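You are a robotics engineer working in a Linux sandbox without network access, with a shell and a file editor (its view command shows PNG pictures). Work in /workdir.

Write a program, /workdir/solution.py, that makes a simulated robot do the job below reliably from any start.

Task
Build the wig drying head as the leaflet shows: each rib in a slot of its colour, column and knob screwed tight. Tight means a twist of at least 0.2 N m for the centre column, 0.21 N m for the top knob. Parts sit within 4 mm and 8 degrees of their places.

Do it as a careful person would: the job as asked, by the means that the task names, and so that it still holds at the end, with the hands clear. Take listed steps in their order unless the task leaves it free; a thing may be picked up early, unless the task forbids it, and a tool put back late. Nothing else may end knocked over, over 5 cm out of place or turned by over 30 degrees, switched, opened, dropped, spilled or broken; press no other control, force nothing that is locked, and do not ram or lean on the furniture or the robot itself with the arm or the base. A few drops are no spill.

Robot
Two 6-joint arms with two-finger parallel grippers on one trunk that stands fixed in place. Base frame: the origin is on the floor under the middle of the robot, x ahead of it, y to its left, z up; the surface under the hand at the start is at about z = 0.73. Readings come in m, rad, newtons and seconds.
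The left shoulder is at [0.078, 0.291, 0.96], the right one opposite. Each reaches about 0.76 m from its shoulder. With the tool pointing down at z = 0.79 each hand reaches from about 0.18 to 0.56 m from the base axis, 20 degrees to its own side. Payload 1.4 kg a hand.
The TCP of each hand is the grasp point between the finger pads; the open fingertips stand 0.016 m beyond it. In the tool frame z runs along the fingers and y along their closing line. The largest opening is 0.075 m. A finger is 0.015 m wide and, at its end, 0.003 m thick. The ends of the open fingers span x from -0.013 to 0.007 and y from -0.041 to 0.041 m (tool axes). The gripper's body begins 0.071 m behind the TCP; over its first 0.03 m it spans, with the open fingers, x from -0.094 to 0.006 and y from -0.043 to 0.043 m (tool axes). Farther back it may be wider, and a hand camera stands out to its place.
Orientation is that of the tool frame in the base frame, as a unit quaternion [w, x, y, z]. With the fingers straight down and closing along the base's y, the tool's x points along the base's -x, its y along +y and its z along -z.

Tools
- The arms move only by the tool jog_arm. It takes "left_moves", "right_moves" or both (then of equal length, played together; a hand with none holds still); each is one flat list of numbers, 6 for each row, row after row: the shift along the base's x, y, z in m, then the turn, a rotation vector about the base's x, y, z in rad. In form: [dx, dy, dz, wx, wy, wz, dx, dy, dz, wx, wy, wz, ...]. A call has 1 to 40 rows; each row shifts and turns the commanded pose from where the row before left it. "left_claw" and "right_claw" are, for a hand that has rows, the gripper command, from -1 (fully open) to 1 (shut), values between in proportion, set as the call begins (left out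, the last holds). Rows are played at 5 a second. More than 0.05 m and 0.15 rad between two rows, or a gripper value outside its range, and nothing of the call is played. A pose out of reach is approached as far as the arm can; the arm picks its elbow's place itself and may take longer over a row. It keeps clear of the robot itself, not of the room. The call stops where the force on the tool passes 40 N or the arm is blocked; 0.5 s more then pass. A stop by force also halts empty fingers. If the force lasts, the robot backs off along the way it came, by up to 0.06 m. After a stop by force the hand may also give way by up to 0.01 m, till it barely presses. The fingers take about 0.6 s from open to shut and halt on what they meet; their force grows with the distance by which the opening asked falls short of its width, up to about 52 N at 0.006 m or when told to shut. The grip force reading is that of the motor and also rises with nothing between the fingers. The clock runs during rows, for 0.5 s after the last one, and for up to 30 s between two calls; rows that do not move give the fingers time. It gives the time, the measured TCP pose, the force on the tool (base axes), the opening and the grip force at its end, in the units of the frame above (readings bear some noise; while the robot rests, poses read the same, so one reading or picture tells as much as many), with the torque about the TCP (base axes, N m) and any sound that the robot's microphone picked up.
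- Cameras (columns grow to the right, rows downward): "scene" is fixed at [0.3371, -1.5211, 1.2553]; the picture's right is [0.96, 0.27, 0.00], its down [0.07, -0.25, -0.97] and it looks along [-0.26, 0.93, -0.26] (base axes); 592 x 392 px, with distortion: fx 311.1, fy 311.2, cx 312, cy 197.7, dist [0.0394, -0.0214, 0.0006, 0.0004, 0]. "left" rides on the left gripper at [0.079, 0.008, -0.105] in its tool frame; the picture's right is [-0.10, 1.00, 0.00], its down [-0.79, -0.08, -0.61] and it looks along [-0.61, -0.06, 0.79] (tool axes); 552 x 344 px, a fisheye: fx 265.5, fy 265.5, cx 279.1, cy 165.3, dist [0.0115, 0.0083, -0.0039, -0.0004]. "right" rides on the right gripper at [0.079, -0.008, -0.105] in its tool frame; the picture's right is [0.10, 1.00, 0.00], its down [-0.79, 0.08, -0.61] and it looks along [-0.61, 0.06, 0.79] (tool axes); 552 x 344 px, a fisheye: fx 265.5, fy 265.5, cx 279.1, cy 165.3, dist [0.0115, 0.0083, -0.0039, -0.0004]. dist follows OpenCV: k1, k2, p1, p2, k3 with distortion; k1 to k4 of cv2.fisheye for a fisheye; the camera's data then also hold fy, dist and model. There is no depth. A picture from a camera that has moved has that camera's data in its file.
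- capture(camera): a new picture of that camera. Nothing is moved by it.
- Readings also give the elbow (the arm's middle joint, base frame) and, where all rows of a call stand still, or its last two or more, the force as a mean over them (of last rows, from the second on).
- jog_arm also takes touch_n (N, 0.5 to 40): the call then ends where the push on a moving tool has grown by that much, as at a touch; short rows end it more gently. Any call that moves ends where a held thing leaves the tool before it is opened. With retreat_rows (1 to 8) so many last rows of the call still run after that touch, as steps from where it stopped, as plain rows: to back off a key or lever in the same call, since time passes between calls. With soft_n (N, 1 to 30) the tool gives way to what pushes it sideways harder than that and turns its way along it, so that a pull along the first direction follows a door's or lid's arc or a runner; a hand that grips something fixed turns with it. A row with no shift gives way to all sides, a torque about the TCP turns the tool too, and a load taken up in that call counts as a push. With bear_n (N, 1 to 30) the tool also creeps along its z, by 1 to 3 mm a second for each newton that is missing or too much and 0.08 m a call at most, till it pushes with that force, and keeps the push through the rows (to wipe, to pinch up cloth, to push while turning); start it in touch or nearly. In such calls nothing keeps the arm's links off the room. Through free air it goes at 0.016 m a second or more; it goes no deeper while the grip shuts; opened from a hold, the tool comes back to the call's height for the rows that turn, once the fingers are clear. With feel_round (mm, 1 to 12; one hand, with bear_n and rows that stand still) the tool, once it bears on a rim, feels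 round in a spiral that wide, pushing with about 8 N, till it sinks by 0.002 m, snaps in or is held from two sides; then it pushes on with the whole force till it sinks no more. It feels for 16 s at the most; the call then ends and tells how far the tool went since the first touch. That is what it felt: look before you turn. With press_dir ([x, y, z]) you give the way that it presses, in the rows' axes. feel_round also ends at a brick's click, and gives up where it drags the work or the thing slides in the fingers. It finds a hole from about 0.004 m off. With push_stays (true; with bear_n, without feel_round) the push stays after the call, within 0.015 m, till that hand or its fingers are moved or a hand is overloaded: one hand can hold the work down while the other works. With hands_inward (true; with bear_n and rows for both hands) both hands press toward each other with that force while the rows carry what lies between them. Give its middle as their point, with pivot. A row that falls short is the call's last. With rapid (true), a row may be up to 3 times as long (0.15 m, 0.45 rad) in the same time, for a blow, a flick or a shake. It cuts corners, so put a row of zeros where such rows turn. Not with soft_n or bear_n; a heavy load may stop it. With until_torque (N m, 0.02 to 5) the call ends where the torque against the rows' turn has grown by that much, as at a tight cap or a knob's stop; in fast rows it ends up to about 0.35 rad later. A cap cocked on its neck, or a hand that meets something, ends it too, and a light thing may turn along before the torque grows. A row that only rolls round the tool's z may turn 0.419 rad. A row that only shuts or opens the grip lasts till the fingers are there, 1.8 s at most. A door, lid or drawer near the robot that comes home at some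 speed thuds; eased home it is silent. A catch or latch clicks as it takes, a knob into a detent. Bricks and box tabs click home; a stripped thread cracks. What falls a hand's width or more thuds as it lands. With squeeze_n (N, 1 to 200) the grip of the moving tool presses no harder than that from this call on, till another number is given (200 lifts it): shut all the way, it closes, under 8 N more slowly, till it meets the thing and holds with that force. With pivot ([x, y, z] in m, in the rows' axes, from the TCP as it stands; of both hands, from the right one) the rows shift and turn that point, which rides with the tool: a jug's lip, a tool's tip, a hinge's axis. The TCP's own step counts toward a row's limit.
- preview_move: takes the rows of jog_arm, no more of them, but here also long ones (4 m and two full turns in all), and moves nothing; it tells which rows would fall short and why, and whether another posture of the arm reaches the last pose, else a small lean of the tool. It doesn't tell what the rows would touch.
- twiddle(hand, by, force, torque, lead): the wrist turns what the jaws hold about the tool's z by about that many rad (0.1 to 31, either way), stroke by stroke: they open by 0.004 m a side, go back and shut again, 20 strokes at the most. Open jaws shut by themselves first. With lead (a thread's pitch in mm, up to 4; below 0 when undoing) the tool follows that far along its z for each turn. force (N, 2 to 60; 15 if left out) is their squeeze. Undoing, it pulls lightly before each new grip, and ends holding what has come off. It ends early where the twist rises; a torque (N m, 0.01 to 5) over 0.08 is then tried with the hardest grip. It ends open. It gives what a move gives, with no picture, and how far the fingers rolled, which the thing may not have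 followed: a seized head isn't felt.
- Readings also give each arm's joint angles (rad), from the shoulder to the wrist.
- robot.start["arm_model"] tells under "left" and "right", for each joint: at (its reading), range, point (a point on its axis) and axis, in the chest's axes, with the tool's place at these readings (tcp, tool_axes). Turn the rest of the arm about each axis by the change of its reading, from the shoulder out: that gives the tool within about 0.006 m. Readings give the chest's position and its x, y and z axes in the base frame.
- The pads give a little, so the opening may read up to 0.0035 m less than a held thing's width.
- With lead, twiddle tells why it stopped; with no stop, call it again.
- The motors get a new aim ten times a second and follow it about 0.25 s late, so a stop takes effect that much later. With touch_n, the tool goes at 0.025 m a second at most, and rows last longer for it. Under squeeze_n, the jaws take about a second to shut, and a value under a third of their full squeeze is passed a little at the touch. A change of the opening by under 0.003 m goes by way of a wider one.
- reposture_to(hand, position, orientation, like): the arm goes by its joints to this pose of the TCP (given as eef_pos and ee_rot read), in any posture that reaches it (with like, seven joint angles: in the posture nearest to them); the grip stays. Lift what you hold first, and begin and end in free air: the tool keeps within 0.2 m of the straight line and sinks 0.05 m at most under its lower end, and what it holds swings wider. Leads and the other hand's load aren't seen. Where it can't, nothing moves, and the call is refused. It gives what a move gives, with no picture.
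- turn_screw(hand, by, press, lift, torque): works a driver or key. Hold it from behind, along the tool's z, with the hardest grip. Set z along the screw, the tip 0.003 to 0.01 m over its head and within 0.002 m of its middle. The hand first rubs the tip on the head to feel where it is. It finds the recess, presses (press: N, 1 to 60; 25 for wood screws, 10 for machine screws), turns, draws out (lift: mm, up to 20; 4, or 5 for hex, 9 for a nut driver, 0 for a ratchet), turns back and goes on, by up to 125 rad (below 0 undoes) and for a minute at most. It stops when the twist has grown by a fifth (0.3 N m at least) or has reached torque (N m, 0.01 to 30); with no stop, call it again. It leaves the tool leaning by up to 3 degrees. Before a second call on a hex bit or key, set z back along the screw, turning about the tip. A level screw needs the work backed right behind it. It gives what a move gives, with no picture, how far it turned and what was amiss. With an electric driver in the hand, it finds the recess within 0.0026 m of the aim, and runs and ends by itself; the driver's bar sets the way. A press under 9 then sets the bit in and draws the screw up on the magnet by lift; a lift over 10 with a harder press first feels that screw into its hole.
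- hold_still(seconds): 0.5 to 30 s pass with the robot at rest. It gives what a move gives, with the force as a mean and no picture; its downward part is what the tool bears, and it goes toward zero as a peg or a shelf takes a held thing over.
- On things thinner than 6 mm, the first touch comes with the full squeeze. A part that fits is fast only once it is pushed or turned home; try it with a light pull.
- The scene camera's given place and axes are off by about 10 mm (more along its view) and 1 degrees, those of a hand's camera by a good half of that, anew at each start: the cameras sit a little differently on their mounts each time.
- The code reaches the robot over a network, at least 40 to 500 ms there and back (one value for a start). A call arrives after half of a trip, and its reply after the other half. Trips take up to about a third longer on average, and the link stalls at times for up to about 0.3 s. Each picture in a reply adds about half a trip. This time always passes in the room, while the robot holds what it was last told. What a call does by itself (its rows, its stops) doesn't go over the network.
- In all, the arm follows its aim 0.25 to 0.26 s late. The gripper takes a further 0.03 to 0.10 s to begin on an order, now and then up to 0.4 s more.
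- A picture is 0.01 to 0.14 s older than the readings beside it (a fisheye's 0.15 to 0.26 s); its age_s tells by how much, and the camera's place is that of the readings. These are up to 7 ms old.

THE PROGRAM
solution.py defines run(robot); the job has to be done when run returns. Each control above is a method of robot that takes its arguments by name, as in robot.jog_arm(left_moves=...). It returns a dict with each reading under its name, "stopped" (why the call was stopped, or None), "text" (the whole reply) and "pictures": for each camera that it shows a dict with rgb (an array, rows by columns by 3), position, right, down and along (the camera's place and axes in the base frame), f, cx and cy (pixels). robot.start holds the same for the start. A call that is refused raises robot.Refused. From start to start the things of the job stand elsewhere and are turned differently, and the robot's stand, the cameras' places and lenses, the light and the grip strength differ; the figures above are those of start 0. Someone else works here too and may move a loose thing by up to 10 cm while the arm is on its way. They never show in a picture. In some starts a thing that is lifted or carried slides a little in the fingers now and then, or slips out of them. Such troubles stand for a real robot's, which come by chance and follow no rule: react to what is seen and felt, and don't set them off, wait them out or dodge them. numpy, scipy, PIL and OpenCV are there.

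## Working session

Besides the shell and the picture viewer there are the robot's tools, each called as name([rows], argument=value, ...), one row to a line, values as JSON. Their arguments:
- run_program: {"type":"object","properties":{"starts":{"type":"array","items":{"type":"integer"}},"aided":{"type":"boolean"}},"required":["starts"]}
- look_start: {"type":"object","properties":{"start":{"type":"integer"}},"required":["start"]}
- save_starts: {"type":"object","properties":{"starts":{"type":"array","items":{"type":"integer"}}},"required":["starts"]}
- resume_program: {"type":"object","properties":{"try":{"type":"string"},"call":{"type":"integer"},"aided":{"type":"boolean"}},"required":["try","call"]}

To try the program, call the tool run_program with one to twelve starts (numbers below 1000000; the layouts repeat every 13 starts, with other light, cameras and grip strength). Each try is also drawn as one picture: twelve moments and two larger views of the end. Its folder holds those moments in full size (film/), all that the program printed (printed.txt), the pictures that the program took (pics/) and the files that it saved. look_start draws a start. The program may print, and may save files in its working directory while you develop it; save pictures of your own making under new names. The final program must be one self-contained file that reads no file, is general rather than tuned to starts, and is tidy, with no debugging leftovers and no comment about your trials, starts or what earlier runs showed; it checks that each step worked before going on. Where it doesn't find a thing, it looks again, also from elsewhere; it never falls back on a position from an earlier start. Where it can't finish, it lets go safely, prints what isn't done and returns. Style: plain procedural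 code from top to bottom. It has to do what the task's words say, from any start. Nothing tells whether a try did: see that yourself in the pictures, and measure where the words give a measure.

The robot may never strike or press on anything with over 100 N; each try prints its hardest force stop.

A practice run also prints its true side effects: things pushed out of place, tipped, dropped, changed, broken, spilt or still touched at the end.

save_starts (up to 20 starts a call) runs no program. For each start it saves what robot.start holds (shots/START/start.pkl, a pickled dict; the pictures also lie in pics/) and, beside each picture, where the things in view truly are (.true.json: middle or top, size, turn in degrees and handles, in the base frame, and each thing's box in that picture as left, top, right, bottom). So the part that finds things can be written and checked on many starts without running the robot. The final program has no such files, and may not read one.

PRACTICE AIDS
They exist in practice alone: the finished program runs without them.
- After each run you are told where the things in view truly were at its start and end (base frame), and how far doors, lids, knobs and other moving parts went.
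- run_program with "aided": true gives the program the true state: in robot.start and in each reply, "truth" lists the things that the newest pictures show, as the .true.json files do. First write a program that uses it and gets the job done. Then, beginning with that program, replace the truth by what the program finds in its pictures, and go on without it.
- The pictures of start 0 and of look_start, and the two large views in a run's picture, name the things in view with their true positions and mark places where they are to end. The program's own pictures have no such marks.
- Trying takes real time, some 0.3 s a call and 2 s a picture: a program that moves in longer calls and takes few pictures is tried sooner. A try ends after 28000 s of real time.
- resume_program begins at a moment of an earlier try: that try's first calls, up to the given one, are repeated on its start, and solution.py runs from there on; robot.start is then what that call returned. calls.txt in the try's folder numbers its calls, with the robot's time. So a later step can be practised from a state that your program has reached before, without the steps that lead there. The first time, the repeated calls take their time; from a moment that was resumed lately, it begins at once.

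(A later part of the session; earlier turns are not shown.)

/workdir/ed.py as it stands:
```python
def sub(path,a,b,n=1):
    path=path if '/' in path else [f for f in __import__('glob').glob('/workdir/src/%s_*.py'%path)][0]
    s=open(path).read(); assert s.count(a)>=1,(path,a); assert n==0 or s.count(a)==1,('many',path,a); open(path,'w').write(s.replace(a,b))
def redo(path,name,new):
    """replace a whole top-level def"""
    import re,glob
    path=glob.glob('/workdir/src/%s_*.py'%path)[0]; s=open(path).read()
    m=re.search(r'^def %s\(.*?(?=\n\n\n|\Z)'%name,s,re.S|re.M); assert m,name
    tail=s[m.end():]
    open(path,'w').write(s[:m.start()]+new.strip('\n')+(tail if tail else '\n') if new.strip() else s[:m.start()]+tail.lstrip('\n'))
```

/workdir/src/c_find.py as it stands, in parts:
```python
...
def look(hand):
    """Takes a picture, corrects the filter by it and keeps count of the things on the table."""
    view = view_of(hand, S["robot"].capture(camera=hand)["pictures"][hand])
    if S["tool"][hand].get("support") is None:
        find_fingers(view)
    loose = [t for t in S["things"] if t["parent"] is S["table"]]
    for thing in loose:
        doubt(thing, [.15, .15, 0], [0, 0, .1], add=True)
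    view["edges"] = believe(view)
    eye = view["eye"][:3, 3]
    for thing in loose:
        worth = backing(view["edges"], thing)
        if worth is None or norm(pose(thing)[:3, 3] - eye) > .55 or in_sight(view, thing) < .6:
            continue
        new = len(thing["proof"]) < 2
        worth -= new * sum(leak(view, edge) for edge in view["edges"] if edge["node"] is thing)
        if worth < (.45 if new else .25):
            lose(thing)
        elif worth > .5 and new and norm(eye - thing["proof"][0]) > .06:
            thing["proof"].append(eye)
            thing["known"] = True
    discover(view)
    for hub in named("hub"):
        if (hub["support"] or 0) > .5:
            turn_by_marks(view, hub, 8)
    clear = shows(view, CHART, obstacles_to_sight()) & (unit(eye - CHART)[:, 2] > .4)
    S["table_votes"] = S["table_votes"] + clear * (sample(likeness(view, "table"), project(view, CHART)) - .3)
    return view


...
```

```bash
cd /workdir && cat src/d_*.py
```

```text
# ---------------------------------------------------------------- keeping clear

class Trouble(Exception):
    """A step did not work out."""


def skin(corners, spacing):
    """Points all over the surface of a convex hull."""
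    points = []
    for a, b, c in corners[ConvexHull(corners).simplices]:
        n = int(max(norm(a - b), norm(b - c), norm(a - c)) / spacing) + 1
        points += [(i * a + j * b + (n - i - j) * c) / n for i in range(n + 1) for j in range(n + 1 - i)]
    points = np.vstack([corners, points])
    return points[np.unique(np.round(points / spacing), axis=0, return_index=True)[1]]


@lru_cache(None)
def gripper_skin(opening_mm, fine):
    spacings = np.array([20] + [4, 10, 16] * 2) * MM * (1 if fine else 2)
    return np.vstack([skin(piece["corners"], spacing)
                      for piece, spacing in zip(gripper_shape(opening_mm * MM)[1], spacings)])


def load_of(hand, skip=()):
    """The outline points of what a hand holds, in its tool axes."""
    tool = S["tool"][hand]
    held = [t for t in S["things"] if rides_on(t, tool) and not any(t is s for s in skip)]
    return np.vstack([np.zeros((0, 3))] + [put(inv(pose(tool)) @ pose(t), piece["edges"][::3, :3])
                                           for t in held for piece in t["shape"]])


def body(hand, Q, opening, load, fine=False):
    """Spheres (centres for each row of Q, radii) that cover an arm: upper arm, forearm, hand and load."""
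    T, joints, _ = chain(hand, np.atleast_2d(Q) + S["arm"][hand]["bias"])
    T = T @ S["tool"][hand]["place"]
    links = [joints[:, 0] - UP * .03, joints[:, 0] + UP * .02]
    links += [joints[:, k] + (joints[:, k + 1] - joints[:, k]) * share
              for k, n in ((1, 7), (2, 7), (3, 2), (4, 1)) for share in np.arange(n) / n]
    camera = [(0, 0, -.16), (.04, 0, -.14), (.081, .008 if hand == "left" else -.008, -.11)]
    points = np.vstack([camera, gripper_skin(round(opening / MM), fine), load])
    radii = np.r_[.045, .05, .056, [.04] * 6, [.048] * 7, [.038] * 3, .03, .03, .024, np.zeros(len(points) - 3)]
    return np.concatenate([np.stack(links, 1), put(T, points)], 1), radii


def gaps_to_things(centres, radii, things):
    gaps = np.full(centres.shape[:2], .06)
    flat = centres.reshape(-1, 3)
    low = np.flatnonzero(flat[:, 2] < TABLE + .31)
    for thing in things:
        T = pose(thing)
        k = low[np.abs(flat[low, 0] - T[0, 3]) < .18]
        k = k[np.abs(flat[k, 1] - T[1, 3]) < .18]
        P = put(inv(T), flat[k])
        for piece in (p for p in thing["shape"] if "grid" in p):
            margin = .035 + radii[k % len(radii), None]
            near = ((P > piece["corners"].min(0) - margin) & (P < piece["corners"].max(0) + margin)).all(1)
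            gaps.flat[k[near]] = np.minimum(gaps.flat[k[near]], distance(piece, P[near]) - radii[k[near] % len(radii)])
    return gaps.min(1)


def gaps_to_robot(hand, centres, radii, rival, rival_load):
    """Gaps to the trunk, the arm's own upper part and the other arm at the readings in rival."""
    ahead, own = centres[:, 19:], radii[19:]
    plate = norm(np.maximum(np.abs(ahead - [0, 0, .83]) - [.165, .43, .027], 0), axis=-1) - own
    gaps = [plate.min(1), (np.hypot(centres[..., 0], centres[..., 1]) - radii - .05).min(1)]
    gaps += [(norm(ahead[:, :60] - centres[:, k:k + 1], axis=-1) - own[:60] - radii[k]).min(1) for k in (0, 1, 2, 3, 5)]
    if rival is not None:
        other = OTHER[hand]
        points, sizes = body(other, rival, S["arm"][other]["opening"], rival_load)
        radii = radii.copy()
        radii[16:19] = sizes[16:19] = .052  # the robot keeps well away from its wrists
        tree = cKDTree(points[:, 22:].reshape(-1, 3))
        gaps.append((tree.query(centres, distance_upper_bound=.14)[0] - radii - .02).min(1))
        gaps += [(norm(centres - centre, axis=-1) - size - radii - .02).min(1)
                 for centre, size in zip(points[:, 9:22].reshape(-1, 3), np.tile(sizes[9:22], len(points)))]
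    return np.min(gaps, 0)


def outward(poses):
    """How far out over the table hands at these poses reach; up to 1, they stay out of its unseen back part."""
    P = put(poses, [(0, 0, 0), (-.094, 0, -.072), (-.04, 0, -.2), (.1, 0, -.11)])
    return np.hypot(P[..., 0] + .1 - .5 * (P[..., 2] - .82).clip(0, .2), P[..., 1] * .7).max(1) / .66


def clearance(hand, Q, opening=None, load=None, skip=(), rival=None, fine=False):
    """For each row of Q, the gaps to the table, to the things that are not skipped and to the robot."""
    opening = S["arm"][hand]["opening"] if opening is None else opening
    centres, radii = body(hand, Q, opening, load_of(hand) if load is None else load, fine)
    things = [t for t in S["things"] if not any(rides_on(t, s) for s in [*skip, *S["tool"].values()])]
    return np.c_[(centres[:, 2:, 2] - radii[2:]).min(1) - TABLE, gaps_to_things(centres, radii, things),
                 gaps_to_robot(hand, centres, radii, rival, load_of(OTHER[hand], skip))]


# ---------------------------------------------------------------- moving

def note(reply):
    """Takes in a reply's readings. The tool's pose reads finer than the joints do, so both are used."""
    S["reply"] = reply
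    for hand, arm in S["arm"].items():
        q = np.array(reply[hand + "_joint angles"])[JOINTS]
        T, points, axes = chain(hand, q[None])
        weight = np.array([8, 8, 8, .7, .7, .7])
        J = jacobian(T, points, axes)[0] * weight[:, None]
        q += np.linalg.solve(J.T @ J + np.eye(6), J.T @ (gap(T[0], told_pose(reply, hand)) * weight))
        change = np.abs(q - arm["q"]).max()
        if change > .002:
            doubt(S["tool"][hand], min(.4 + 4 * change, 1.5), min(.06 + .6 * change, .25), add=True)
            if S["held"][hand] is not None:
                doubt(S["held"][hand], .15, .15, add=True)
        arm.update(q=q, opening=round(reply[hand + "_opening"], 4))


def rows_between(hand, aims, speed):
    """Rows for jog_arm that follow straight lines in joint space."""
    fine = np.vstack([np.linspace(a, b, 25) for a, b in zip(aims, aims[1:])])
    T = chain(hand, fine)[0]
    steps = gap(T[:-1], T[1:])
    length = np.maximum(norm(steps[:, :3], axis=1) / .048, norm(steps[:, 3:], axis=1) / .145)
    time = np.r_[0, np.cumsum(length / speed + 1e-9)]
    ticks = np.linspace(0, time[-1], int(time[-1]) + 2)
    T = chain(hand, np.array([np.interp(ticks, time, q) for q in fine.T]).T)[0]
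    return gap(T[:-1], T[1:])


def play(hand, rows, opening=None, **options):
    """Sends rows to the robot; the arm's aim has been set to where they end."""
    arm = S["arm"][hand]
    if opening is not None:
        options[hand + "_claw"] = float(np.clip(1 - 2 * opening / OPEN, -1, 1))
    rows = np.diff(np.cumsum(rows, 0).round(4), axis=0, prepend=0)  # the robot keeps four decimals
    for first in range(0, len(rows), 40):
        try:
            note(S["robot"].jog_arm(**{hand + "_moves": rows[first:first + 40].ravel().tolist()}, **options))
            why = S["reply"]["stopped"] or (hand + " hand out of reach" in S["reply"]["text"] and "out of reach")
        except S["robot"].Refused as refusal:
            why = str(refusal)
        if why:
            lead = arm["lead"] * (not S["reply"]["stopped"])  # the command now lies where the hand has got to
            arm.update(aim=arm["q"] + lead, goal=arm["q"], lead=lead)
            raise Trouble(f"the {hand} hand was stopped: {why}")


def drive(hand, Q, speed=1, opening=None, push=(0, 0, 0), halts=False, wait=0, **options):
    """Leads the joints through the readings Q, aiming ahead by their slack and by what a push (N) bends them.

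    With halts, the hand stands still for a moment at each; it stands still for wait rows at first."""
    arm = S["arm"][hand]
    rows, aims, last, lead = [np.zeros((wait, 6))], [arm["aim"]], arm["q"], arm["lead"]
    for k, (q, force) in enumerate(zip(Q, np.broadcast_to(push, (len(Q), 3)))):
        lead, before = np.where(np.abs(q - last) > .001, np.sign(q - last) * SLACK, lead), lead
        ahead = lead + force @ jacobian(*chain(hand, q[None]))[0, :3] / SPRING
        aims += [aims[-1] + lead - before + (q - last) * .1, q + ahead]
        last = q
        if halts or k == len(Q) - 1:
            rows += [rows_between(hand, aims, speed), np.zeros((int(halts), 6))]
            aims = aims[-1:]
    arm.update(aim=aims[-1], goal=last, lead=lead)
    play(hand, np.vstack(rows), opening, **options, **{"rapid": True} if speed > 1 else {})


def reachable(hand, poses):
    Q, room = joints_for(hand, poses)
    if room.min() < 0:
        raise Trouble(f"out of the {hand} arm's reach")
    return Q


def glide(hand, poses, speed=.4, **options):
    """Leads the tool along straight lines through true poses."""
    way, last = [], pose(S["tool"][hand])
    for T in poses:
        step = gap(last, T)
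        n = int(max(norm(step[:3]) / .025, norm(step[3:]) / .15)) + 1
        way += [frame(last[:3, 3] + step[:3] * s, rot(step[3:] * s) @ last[:3, :3]) for s in np.arange(1, n + 1) / n]
        last = T
    drive(hand, reachable(hand, way), speed, **options)


def back_off(hand, length=.035):
    """Draws the tool back along its fingers, as far as the arm reaches."""
    Q, room = joints_for(hand, [pose(S["tool"][hand]) @ level(z=-length * share) for share in (.25, .5, .75, 1)])
    if room[0] > .01:
        with suppress(Trouble):
            drive(hand, Q[np.minimum.accumulate(room) > .01], .4)


def learn(hand, share=.3):
    """After a move through free air, puts a share of its error down to a drift of the robot's command."""
    arm = S["arm"][hand]
    arm["aim"] = arm["aim"] + share * np.clip(arm["q"] - arm["goal"], -.03, .03)


def home_in(hand, goal, speed=.4, near=.0018):
    """Leads the tool to a true pose in free air, and makes up for it if it misses by more than near."""
    glide(hand, [goal], speed)
    for _ in range(2):
        if norm(gap(pose(S["tool"][hand]), goal)[:3]) > near:
            learn(hand, .6)
            drive(hand, reachable(hand, goal))
    learn(hand)


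def set_fingers(hand, opening, **options):
    with suppress(Trouble):  # a hand under strain may be reported short of its pose; the fingers move all the same
        play(hand, np.zeros((1, 6)), opening, **options)


def find_way(hand, goal, opening, wary):
    """Readings on a clear way to the goal, found by growing a tree from either end; wary widens the robot."""
    arm, dice = S["arm"][hand], S["dice"]
    load, rival = load_of(hand), S["arm"][OTHER[hand]]["q"]
    lever = np.array([.45, .45, .35, .2, .15, .1])  # about how far a joint moves the hand
    ends = np.array([arm["q"], goal])

    def gaps(Q):
        return clearance(hand, Q, max(opening, arm["opening"]), load, rival=rival) + [0, 0, .012 - wary]

    def advance(a, b):
        """The readings on the line from a to b, as far as it is clear."""
        line = np.linspace(a, b, int(norm((b - a) * lever) / .015) + 2)
        for first in range(0, len(line), 8):
            Q = line[first:first + 8]
            apart = np.maximum(norm((Q[:, None] - ends) * lever, axis=-1)[..., None] - near, 0)
            clear = (gaps(Q) >= np.minimum(margin, (at_ends - .003 + .25 * apart).min(1))).all(1)
            clear &= outward(tool_poses(hand, Q)) < bound
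            if not clear.all():
                return line[:max(first + np.argmin(clear) - 1, 1)]
        return line

    def grow(tree, target):
        way = min(tree, key=lambda w: norm((w[-1] - target) * lever))
        tree.append(way + [advance(way[-1], target)[-1]])
        return tree[-1]

    def straighten(way):
        for k in range(len(way) - 1, 0, -1):
            if k == 1 or np.array_equal(advance(way[0], way[k])[-1], way[k]):
                return [way[k]] + straighten(way[k:])
        return []

    at_ends, bound = gaps(ends), max(outward(tool_poses(hand, ends)).max() + .03, 1)
    raised, room = joints_for(hand, [shifted(T, UP * up) for up in (.06, .12, .18) for T in tool_poses(hand, ends)])
    trees = [[[q]] for q in ends]
    for turn in range(-1, 400):
        margin, near = (.022, .04) if turn < 60 else (.014, .1)
        side = turn % 2
        target = ends[side] + (ends[1 - side] - ends[side]) * dice.uniform(0, .6) + dice.normal(0, .07, 6) / lever
        if turn < 6:
            target = raised[turn] if turn >= 0 and room[turn] > .04 else ends[side]
        way = grow(trees[side], np.clip(target, np.minimum(arm["low"] + .04, ends.min(0)),
                                        np.maximum(arm["high"] - .04, ends.max(0))))
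        back = grow(trees[1 - side], way[-1])
        if np.array_equal(back[-1], way[-1]):
            way = way + back[-2::-1]
            return straighten(way[::-1] if side else way)
    raise Trouble(f"no clear way for the {hand} hand")


def permitted(hand, way):
    """Asks the robot whether it would follow a way without meeting itself."""
    aims = [S["arm"][hand]["aim"], *way]
    rows = rows_between(hand, aims, max(1, len(rows_between(hand, aims, 1)) / 38))
    return "fall short" not in S["robot"].preview_move(**{hand + "_moves": rows.ravel().tolist()})["text"]


def untangle():
    """Takes a hand that is close to the other or to the robot a small step away, in a direction that is permitted."""
    steps = unit(S["dice"].normal(size=(60, 3))) * .03
    moves = []
    for hand in HANDS:
        arm, rival = S["arm"][hand], S["arm"][OTHER[hand]]["q"]
        now = clearance(hand, arm["q"], rival=rival)[0]
        Q, room = joints_for(hand, [shifted(pose(S["tool"][hand]), step) for step in steps])
        for q, gaps in zip(Q[room > .02], clearance(hand, Q, rival=rival)[room > .02]):
            if now[2] < .045 and (gaps > np.minimum(now, [.01, .01, 1])).all():
                moves.append((gaps[2] - now[2] - .02 * (S["held"][hand] is not None), hand, q))
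    for _, hand, q in sorted(moves, key=lambda move: -move[0])[:30:2]:
        if permitted(hand, [q]):
            with suppress(Trouble):
                return drive(hand, [q], .4)


def travel(hand, goal, opening=None, shoo=True):
    """Moves to the readings by a clear way; with shoo, the other hand is sent to its rest if it bars the way."""
    arm = S["arm"][hand]
    for attempt in range(3):
        try:
            ways = (find_way(hand, goal, opening or arm["opening"], wary) for wary in (0, .012, .025))
            way = next((way for way in ways if permitted(hand, way)), None)
            if way is None:
                raise Trouble(f"the {hand} arm would meet the robot")
            drive(hand, way, opening=opening, halts=True)
            return learn(hand)
        except Trouble:
            if attempt == 1 + shoo:
                raise
        untangle()
        if shoo and attempt == 0:
            rest(OTHER[hand])


def rest(hand):
    side = 1 if hand == "left" else -1
    travel(hand, reachable(hand, pointing([.3, .32 * side, 1.04], 0, 10))[0], shoo=False)


def travel_to_any(hand, goals, opening=None, shoo=True):
    """Moves to the first of the goals to which there is a way."""
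    for goal in goals[:4]:
        try:
            return travel(hand, goal, opening, shoo)
        except Trouble as trouble:
            print(trouble)
    raise Trouble(f"no place for the {hand} hand to go to")


def crowded(hand, Q, berth):
    """Tells whether the other arm comes near any of these readings of the hand."""
    alone = clearance(hand, Q)[:, 2].min()
    return clearance(hand, Q, rival=S["arm"][OTHER[hand]]["q"])[:, 2].min() < min(berth, alone)


def make_room(hand, Q):
    if crowded(hand, Q, .035):
        rest(OTHER[hand])


def viewpoints(hand, focus, nearest, farthest, rival=(), lowest=TABLE):
    """Clear readings from which the hand's camera looks at the focus past the fingers."""
    arm, dice = S["arm"][hand], S["dice"]
    bearing = np.degrees(np.arctan2(*(focus - arm["base"])[1::-1]))
    others = np.vstack([S["arm"][OTHER[hand]]["q"], *rival])
    found = np.zeros((0, 6))
    for attempt in range(12):
        poses = np.array([pointing([0, 0, 0], bearing + heading, pitch) @ level(yaw=roll)
                          for heading, pitch, roll in dice.uniform([-120, -20, -25], [120, 80, 25], (400, 3))])
        sight = unit(dice.uniform([-.42, -.15, 1], [-.1, .15, 1], (400, 3))) * dice.uniform(nearest, farthest + .012 * attempt, (400, 1))
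        poses[:, :3, 3] = focus - np.einsum("nij,nj->ni", poses[:, :3, :3], sight + S["camera"][hand]["place"][:3, 3])
        poses = poses[(poses[:, 2, 3] > lowest) & (outward(poses) < 1)]
        Q, room = joints_for(hand, poses)
        Q = Q[room > .08]
        if len(Q):
            found = np.vstack([found, Q[(clearance(hand, Q, OPEN, rival=others) > [.03, .025, .028]).all(1)]])
        if len(found) > 40 - 3 * attempt:
            break
    return found[np.argsort(np.abs(found - arm["q"]).max(1))][:40]
```

```bash
cd /workdir && python3 - <<'E'
from ed import *
sub('c','''        if (hub["support"] or 0) > .5:
            turn_by_marks''','''        if (hub["support"] or 0) > .5 and not hub["seated"]:
            turn_by_marks''')
E
cat src/a_*.py
```

```text
"""Builds the wig drying head: dish, sleeve, hub, column, eight ribs, crown and knob.

Every hand-camera picture is matched against outline models of the parts and the fingers. One
Kalman filter keeps the poses of the parts, the way they sit in the fingers and the errors of
the arms and camera mounts. Moves are planned in joint space around all that the filter knows.
"""
from collections import namedtuple
from contextlib import contextmanager, suppress
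from functools import lru_cache

import cv2
import numpy as np
from numpy.linalg import inv, norm
from scipy.linalg import block_diag
from scipy.spatial import ConvexHull, cKDTree
from scipy.spatial.transform import Rotation

MM = 1e-3
HANDS = ("left", "right")
OTHER = {"left": "right", "right": "left"}
UP = np.array([0., 0., 1.])
TABLE = 0.73
OPEN = 0.075

S = {}  # the state of the run; wake() fills it


# ---------------------------------------------------------------- poses

def unit(v):
    return v / (norm(v, axis=-1, keepdims=True) + 1e-12)


def rot(v):
    return cv2.Rodrigues(np.array(v, float))[0]


def cross(a, b):
    return a[..., [1, 2, 0]] * b[..., [2, 0, 1]] - a[..., [2, 0, 1]] * b[..., [1, 2, 0]]


def frame(p=(0, 0, 0), R=np.eye(3)):
    T = np.eye(4)
    T[:3, :3], T[:3, 3] = R, p
    return T


def level(x=0, y=0, z=0, yaw=0):
    """A level frame, turned by yaw degrees."""
    return frame([x, y, z], rot(UP * np.radians(yaw)))


def yaw_of(T):
    return np.degrees(np.arctan2(T[1, 0], T[0, 0]))


def pointing(p, heading, pitch):
    """A tool pose: fingers down, then pitched up by so many degrees toward the heading."""
    return level(*p, heading) @ frame(R=rot([0, -np.radians(pitch), 0]) @ np.diag([-1., 1, -1]))


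def put(T, P):
    """Points P under one pose or under a stack of poses."""
    if T.ndim == 2:
        return np.asarray(P) @ T[:3, :3].T + T[:3, 3]
    return np.asarray(P) @ T[:, :3, :3].transpose(0, 2, 1) + T[:, None, :3, 3]


def shifted(T, step):
    T = T.copy()
    T[..., :3, 3] += step
    return T


def turned(T, turn, about):
    R = rot(turn)
    return frame(about - R @ about, R) @ T


def gap(A, B):
    """Shift and rotation vector, in base axes, that lead from pose A to pose B."""
    R = B[..., :3, :3] @ np.swapaxes(A[..., :3, :3], -1, -2)
    return np.concatenate([B[..., :3, 3] - A[..., :3, 3], Rotation.from_matrix(R).as_rotvec()], -1)


def nearest_rotation(M):
    u, _, v = np.linalg.svd(M)
    return u @ v


# ---------------------------------------------------------------- shapes (sizes in mm)
# A shape is a list of pieces. A piece may have edges to be matched in pictures (point, direction,
# normals and widths of the two faces that meet there) and a solid that hides things and is avoided.

def line(a, b, n1, n2, w1=.01, w2=.01):
    a, b = np.array(a, float), np.array(b, float)
    n = max(1, round(norm(b - a) / .003))
    return np.c_[a + (b - a) * ((np.arange(n) + .5) / n)[:, None],
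                 np.tile(np.r_[unit(b - a), n1, n2, w1, w2], (n, 1))]


def marks(colour, lines):
    """Lines that always show: (from, to, direction that leads away from the colour)."""
    edges = [line(np.multiply(a, MM), np.multiply(b, MM), n, n) for a, b, n in lines]
    return dict(colour=colour, edges=np.vstack(edges), walls=[])


def hull(points):
    P = np.array(points) * MM
    middle = (P.min(0) + P.max(0)) / 2
    return dict(planes=np.unique(ConvexHull(P).equations.round(6), axis=0), corners=P, middle=middle,
                radius=norm(P - middle, axis=1).max() * 1.03)


def solid(colour, profile, half=None, mute=()):
    """A counter-clockwise (x, z) profile, spun round z or, with half, drawn out along y.

    Corners (spun) or sides (drawn out) listed in mute are not looked for in pictures."""
    o = np.array(profile, float)
    low = o.min(0) - 40
    grid = np.ones((np.ptp(o, axis=0) * 4 + 321).astype(int)[::-1], np.uint8)
    cv2.fillPoly(grid, [np.round((o - low) * 4).astype(np.int32)], 0)
    if half is None:
        ring = np.arange(16) * np.pi / 8
        piece = hull([(x * np.cos(a), x * np.sin(a), z) for x, z in o for a in ring])
        piece["planes"][:, 3] -= .02 * o[:, 0].max() * MM
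    else:
        piece = hull([(x, y, z) for x, z in o for y in (-half, half)])
    o = o * MM
    side = np.roll(o, -1, 0) - o
    length, out = norm(side, axis=1), unit(side)[:, ::-1] * [1, -1]
    edges, walls = [np.zeros((0, 14))], []
    for i in set(range(len(o))) - set(mute):
        corner = out[i - 1, 0] * out[i, 1] - out[i - 1, 1] * out[i, 0]
        if half is None:
            n = int(np.clip(o[i, 0] * 2500, 16, 110))
            c, s = np.cos(np.arange(n) * 2 * np.pi / n), np.sin(np.arange(n) * 2 * np.pi / n)
            p, n1, n2 = (np.c_[v[0] * c, v[0] * s, np.full(n, v[1])] for v in (o[i], out[i - 1], out[i]))
            if o[i, 0] > 0 and corner > .05:
                edges.append(np.c_[p, -s, c, 0 * c, n1, n2, np.tile(length[[i - 1, i]], (n, 1))])
            if out[i, 0] > .95:
                walls.append((o[i], o[i] + side[i]))
        else:
            p, step, n1, n2 = (np.array([v[0], 0, v[1]]) for v in (o[i], side[i], out[i - 1], out[i]))
            y = np.array([0, half * MM, 0])
            edges += [line(p + s * y, p + step + s * y, n2, [0, s, 0], 2 * half * MM) for s in (-1, 1)]
            if corner > .7:
                edges.append(line(p - y, p + y, n1, n2, length[i - 1], length[i]))
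    piece.update(colour=colour, edges=np.vstack(edges), walls=walls, half=half, low=low * MM,
                 grid=cv2.distanceTransform(grid, cv2.DIST_L2, 5) * MM / 4)
    return piece


def distance(piece, P):
    """How far points, given in the piece's own axes, lie outside its solid."""
    across = np.hypot(P[..., 0], P[..., 1]) if piece["half"] is None else P[..., 0]
    at = (np.stack([across, P[..., 2]], -1) - piece["low"]) * 4 / MM
    cell = np.clip(at, 0, np.array(piece["grid"].shape[::-1]) - 1)
    i = (cell + .5).astype(int)
    d = piece["grid"][i[..., 1], i[..., 0]] + norm(at - cell, axis=-1) * MM / 4
    if piece["half"] is None:
        return d
    return np.hypot(d, np.maximum(np.abs(P[..., 1]) - piece["half"] * MM, 0))


def stud(base, top):
    return solid("any", [(0, base), (4, base), (4, top - 1.2), (3, top), (0, top)], mute=(1, 3))


SLOT_COLOURS = ["yellow", "purple", "pink", "purple"] * 2  # every 45 degrees from the hub's x
BULGE = {"yellow": -10, "purple": 0, "pink": 10}
RIB_PROFILE = np.array([  # x, z and the share of the bulge that adds to x
    (-11.3, 0, 0), (11.3, 0, 0), (13, 1.8, 0), (13, 11.8, 0), (19.5, 11.8, 0), (19.7, 15.5, 0), (20.6, 21, .83),
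    (27.9, 30, .96), (32.3, 39.7, 1), (34.4, 49.8, 1), (34.7, 59.6, .96), (33.3, 70.1, .95), (29.6, 81.7, .88),
    (23.9, 91.5, .82), (15.8, 100.8, .71), (6.8, 107.9, .6), (-3, 113.3, .46), (-13.2, 117.7, .22), (-23, 121, 0),
    (-24, 129, 0), (-31.8, 129, 0), (-31.8, 111.7, 0), (-28.8, 106.7, 0), (-20, 103.1, .2), (-10, 98.8, .43),
    (-.9, 93.8, .62), (7, 87.2, .72), (13.5, 78, .85), (17.5, 67.9, .92), (19, 57.4, .97), (17.9, 47.1, 1),
    (13.6, 37.2, .96), (7.2, 30.7, .75), (-4, 22.2, .12), (-9.6, 21.3, 0), (-18.2, 16.2, 0), (-18.2, 11.8, 0),
    (-13, 11.8, 0), (-13, 1.8, 0)])
RIB_SPANS = [(9, 30), (11, 28), (13, 26), (15, 24), (17, 23), (19, 22)]  # pairs of corners across the band
SLOT_RADIUS = .0491


def rib_profile(colour):
    profile = RIB_PROFILE[:, :2] + np.outer(RIB_PROFILE[:, 2], [BULGE[colour], 0])
    profile[6:8, 0] = profile[6:8, 0].clip(min=19)  # the shoulder stands out beyond a narrow band
    return profile


def make_shapes():
    hub = [solid("white", [(0, 0), (71, 0), (71, 12), (17.8, 12), (17.8, 25.7), (0, 25.7)], mute=(1,))]
    for k, colour in enumerate(SLOT_COLOURS):
        R = level(yaw=45 * k)[:3, :3]
        strips = [l for s in (-1, 1) for l in (((38, 9 * s, 12), (62, 9 * s, 12), (0, s, 0)),
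                                               ((38, 4 * s, 12), (38, 9 * s, 12), (-1, 0, 0)),
                                               ((62, 4 * s, 12), (62, 9 * s, 12), (1, 0, 0)))]
        hub.append(marks(colour, [[R @ v for v in l] for l in strips]))
    shapes = {
        "foot": [solid("black", [(0, 0), (71.9, 0), (71.9, 9.7), (50, 15.8), (0, 15.8)], mute=(3,)),
                 solid("any", [(0, 16), (8.3, 16), (8.3, 98.3), (0, 98.3)], mute=range(4)), stud(98, 112)],
        "post": [solid("any", [(-4.5, 16), (4.5, 16), (4.5, 98.3), (-4.5, 98.3)], 7, mute=(0,))],
        "dish": [solid("teal", [(8.8, 0), (70, 0), (79.7, 16), (77.5, 16), (68, 3), (16.5, 3), (16.5, 17.7),
                                (8.8, 17.7)], mute=(0, 3, 5))],
        "sleeve": [solid("white", [(8.8, 0), (16, 0), (16, 40), (8.8, 40)], mute=(0,))],
        "hub": hub,
        "column": [solid("black", [(0, 0), (12.35, 0), (12.35, 103.8), (0, 103.8)]), stud(104, 122)],
        "crown": [solid("white", [(4.4, 7), (31, 7), (31, 0), (33.8, 0), (33.8, 7.6), (29, 12.8), (4.4, 12.8)],
                        mute=(0, 2))],
        "knob": [solid("teal", [(0, 0), (14.8, 0), (14.8, 13.5), (13.6, 13.5), (13.6, 17.5), (0, 17.5)], mute=(2,))],
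        "holder": [solid("wood", [(-45, 0), (45, 0), (45, 17.7), (-45, 17.7)], 89.8)]}
    for colour in BULGE:
        shapes[colour] = [solid(colour, rib_profile(colour), 2.5)]
    return shapes


@lru_cache(None)
def gripper_shape(opening):
    """Finger edges as the hand's own camera sees them, then the solids of the gripper."""
    lines = []
    solids = [hull([(x, y, z) for x in (-94, 10) for y in (-48, 48) for z in (-160, -72)])]
    for s, outer in ((1, [(6.9, 24.2, -46.1), (8.7, 6.2, -9.2), (9.6, 1.6, 13.3)]),
                     (-1, [(9.8, 19.3, -45), (8.9, 6.6, -12.4), (8.7, 1.9, 15.2)])):
        def side(points):
            return np.array(points, float) * [1, s, 1] + [0, s * opening / MM / 2, 0]
        o, i = side(outer + [(7, 0, 16)]), side([(-3.6, 0, 16), (-19, 0, -2.7), (-38, 0, -33)])
        lines += [(o[0], o[1], [0, s, 0]), (o[1], o[2], [0, s, 0]), (o[2], o[3], [0, 0, 1])]
        if opening > .04:
            lines += [(i[0], i[1], [0, -s, 0]), (i[1], i[2], [0, -s, 0])]
        waist = [(9.5, 0, -12), (9.5, 8, -12), (-26, 0, -12), (-20, 8, -12)]
        solids += [hull(side(waist + [(x, y, 16.5) for x in (-4.5, 9.5) for y in (0, 2.5)])),
                   hull(side(waist + [(9, 0, -72), (9, 27, -45), (9, 28, -72), (-64, 0, -72), (-45, 20, -45),
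                                      (-64, 20, -72)])),
                   hull(side([(x, y, z) for x in (-64, 9) for y in (-25 if s > 0 else 0, 28) for z in (-85, -65)]))]
    return [marks("black", lines)], solids


# ---------------------------------------------------------------- arms

JOINTS = [0, 1, 3, 4, 5, 6]  # the readings that belong to real joints
SLACK = np.array([5, 13, 12, 9, 7, 7]) * 1e-3  # rad by which friction holds a joint back
SPRING = np.array([80, 80, 80, 20, 10, 10])  # N m a rad


def chain(hand, Q):
    """For rows of joint angles: the tool poses, and the place and direction of each joint's axis."""
    arm = S["arm"][hand]
    T = np.tile(arm["chest"], (len(Q), 1, 1))
    points, axes = [], []
    for k, (axis, point) in enumerate(zip(arm["axes"], arm["points"])):
        points.append(T[:, :3, :3] @ point + T[:, :3, 3])
        axes.append(T[:, :3, :3] @ axis)
        angle = (Q[:, k] - arm["zero"][k])[:, None, None]
        T = T @ (np.eye(4) + np.sin(angle) * arm["screws"][k] + (1 - np.cos(angle)) * arm["squares"][k])
    return T @ arm["flange"], np.stack(points, 1), np.stack(axes, 1)


def jacobian(T, points, axes):
    return np.concatenate([cross(axes, T[:, None, :3, 3] - points), axes], 2).transpose(0, 2, 1)


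def tool_poses(hand, Q):
    """Where the tool truly is when the joints read Q."""
    return chain(hand, np.atleast_2d(Q) + S["arm"][hand]["bias"])[0] @ S["tool"][hand]["place"]


def joints_for(hand, poses):
    """Readings that bring the tool to true poses, and the room (rad) left to the joints' ends."""
    arm = S["arm"][hand]
    goal = np.reshape(poses, (-1, 4, 4)) @ inv(S["tool"][hand]["place"])
    wrist = put(goal, [[-.043, 0, -.18]])[:, 0] - arm["base"]
    bearing = np.arctan2(wrist[:, 1], wrist[:, 0])
    back = goal[:, :3, 0] - goal[:, :3, 2]
    roll = np.arctan2(-back[:, 1], -back[:, 0]) - bearing
    Q = np.tile([0, .4, 1.8, .6, 1.57, 0], (len(goal), 1))
    Q[:, 0], Q[:, 5] = -bearing, np.clip((roll + np.pi) % (2 * np.pi) - np.pi, -2, 2)
    weight = np.array([1, 1, 1, .25, .25, .25])
    error = np.ones(len(goal))
    for _ in range(30):
        busy = error > 2e-5
        if not busy.any():
            break
        T, points, axes = chain(hand, Q[busy])
        miss = gap(T, goal[busy]) * weight
        J = jacobian(T, points, axes) * weight[:, None]
        step = (J.transpose(0, 2, 1) @ np.linalg.solve(J @ J.transpose(0, 2, 1) + 5e-5 * np.eye(6), miss[..., None]))[..., 0]
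        step /= np.maximum(1, np.abs(step).max(1, keepdims=True) / .4)
        Q[busy] = np.clip(Q[busy] + step, arm["low"] - .1, arm["high"] + .1)
        error[busy] = norm(miss, axis=1)
    Q -= arm["bias"]
    room = np.minimum(Q - arm["low"], arm["high"] - Q)
    room[:, 2] = np.minimum(room[:, 2], Q[:, 2] - .5)  # an arm near full stretch has no room either
    return Q, np.where(error < 2e-4, room.min(1), -1)


# ---------------------------------------------------------------- the filter
# A node has a place in its parent's axes and six numbers of the filter's state: a shift and a turn
# in its own axes. The root of each hand is its arm, whose six numbers are errors of the readings.

def doubt(node, shift, turn, add=False):
    """Sets, or adds to, how unsure a node's place is (mm and degrees, in its own axes)."""
    at = node["at"]
    if not add:
        S["P"][at, :] = S["P"][:, at] = 0
    S["P"][at, at] += np.diag(np.r_[np.ones(3) * shift * MM, np.radians(np.ones(3) * turn)] ** 2)


def new_node(parent, place, shift=0, turn=0, **more):
    n = len(S["P"])
    S["P"], S["x"] = np.pad(S["P"], (0, 6)), np.zeros(n + 6)
    node = dict(parent=parent, place=place, at=slice(n, n + 6), **more)
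    S["nodes"].append(node)
    doubt(node, shift, turn)
    return node


def attach(node, parent, place, shift, turn, play=None):
    """Gives a node a new parent; play is how far it may be found to have moved there later."""
    node.update(parent=parent, place=place, play=play or ([5, 5, 0], [0, 0, 3]))
    doubt(node, shift, turn)


def arm_state(arm):
    q = arm["q"] + arm["bias"] + S["x"][arm["at"]]
    if not np.array_equal(q, arm.get("solved")):
        T, points, axes = (v[0] for v in chain(arm["hand"], q[None]))
        arm.update(solved=q, state=(T, np.c_[cross(points, axes), axes].T))
    return arm["state"]


def pose(node):
    if "bias" in node:
        return arm_state(node)[0]
    x = S["x"][node["at"]]
    T = node["place"] @ frame(x[:3], rot(x[3:])) if x.any() else node["place"]
    return pose(node["parent"]) @ T if node["parent"] else T


def twist_of(node):
    """How the filter's state moves a node: the velocity at the origin, then the rate of turn."""
    twist = twist_of(node["parent"]) if node["parent"] else np.zeros((6, len(S["x"])))
    own = twist[:, node["at"]]
    if "bias" in node:
        own[:] = arm_state(node)[1]
    else:
        T = pose(node)
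        own[:3, :3] = own[3:, 3:] = T[:3, :3]
        own[:3, 3:] = cross(T[:3, 3], T[:3, :3].T).T
    return twist


def rides_on(node, carrier):
    return node is carrier or (node["parent"] is not None and rides_on(node["parent"], carrier))


def told_pose(reply, hand):
    w, x, y, z = reply[hand + "_ee_rot"]
    return frame(reply[hand + "_eef_pos"], Rotation.from_quat([x, y, z, w]).as_matrix())


def wake(robot):
    start = robot.start
    S.clear()
    S.update(robot=robot, reply=start, shapes=make_shapes(), P=np.zeros((0, 0)), nodes=[], things=[],
             arm={}, tool={}, camera={}, lens={}, table_colour={}, table_votes=0, missing=[], held=dict.fromkeys(HANDS),
             dice=np.random.default_rng(0))
    S["table"] = new_node(None, level(z=TABLE), [0, 0, 1], 0)
    chest = frame(start["chest position"], nearest_rotation(np.array(start["chest axes"]).T))
    for hand in HANDS:
        model = start["arm_model"][hand]
        axes, points, limits = (np.array(model[key])[JOINTS] for key in ("axis", "point", "range"))
        screws = np.zeros((6, 4, 4))
        screws[:, :3, :3] = cross(np.eye(3), unit(axes)[:, None])
        screws[:, :3, 3] = cross(points, unit(axes))
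        q = np.array(start[hand + "_joint angles"])[JOINTS]
        arm = S["arm"][hand] = new_node(
            None, None, hand=hand, chest=chest, axes=unit(axes), points=points, screws=screws,
            squares=screws @ screws, zero=np.array(model["at"])[JOINTS], low=limits[:, 0], high=limits[:, 1],
            flange=frame(model["tcp"], nearest_rotation(np.array(model["tool_axes"]).T)),
            base=put(chest, points[0]), bias=np.zeros(6), q=q, aim=q, goal=q, lead=np.zeros(6),
            opening=round(start[hand + "_opening"], 4))
        J = jacobian(*chain(hand, q[None]))[0, :3]
        S["P"][arm["at"], arm["at"]] = inv(np.eye(6) / .035 ** 2 + J.T @ J / .008 ** 2)
        tool = S["tool"][hand] = new_node(arm, np.eye(4), 3, [1, 1, 1.5], name="fingers")
        picture = start["pictures"][hand]
        eye = frame(picture["position"], nearest_rotation(np.array([picture[k] for k in ("right", "down", "along")]).T))
        S["camera"][hand] = new_node(tool, inv(told_pose(start, hand)) @ eye, 5, .5)
        S["lens"][hand] = dict(hand=hand, f=np.array([picture["f"], picture["fy"]]), k=picture["dist"],
                               centre=np.array([picture["cx"], picture["cy"]]),
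                               size=np.array(picture["rgb"].shape[1::-1]))
```

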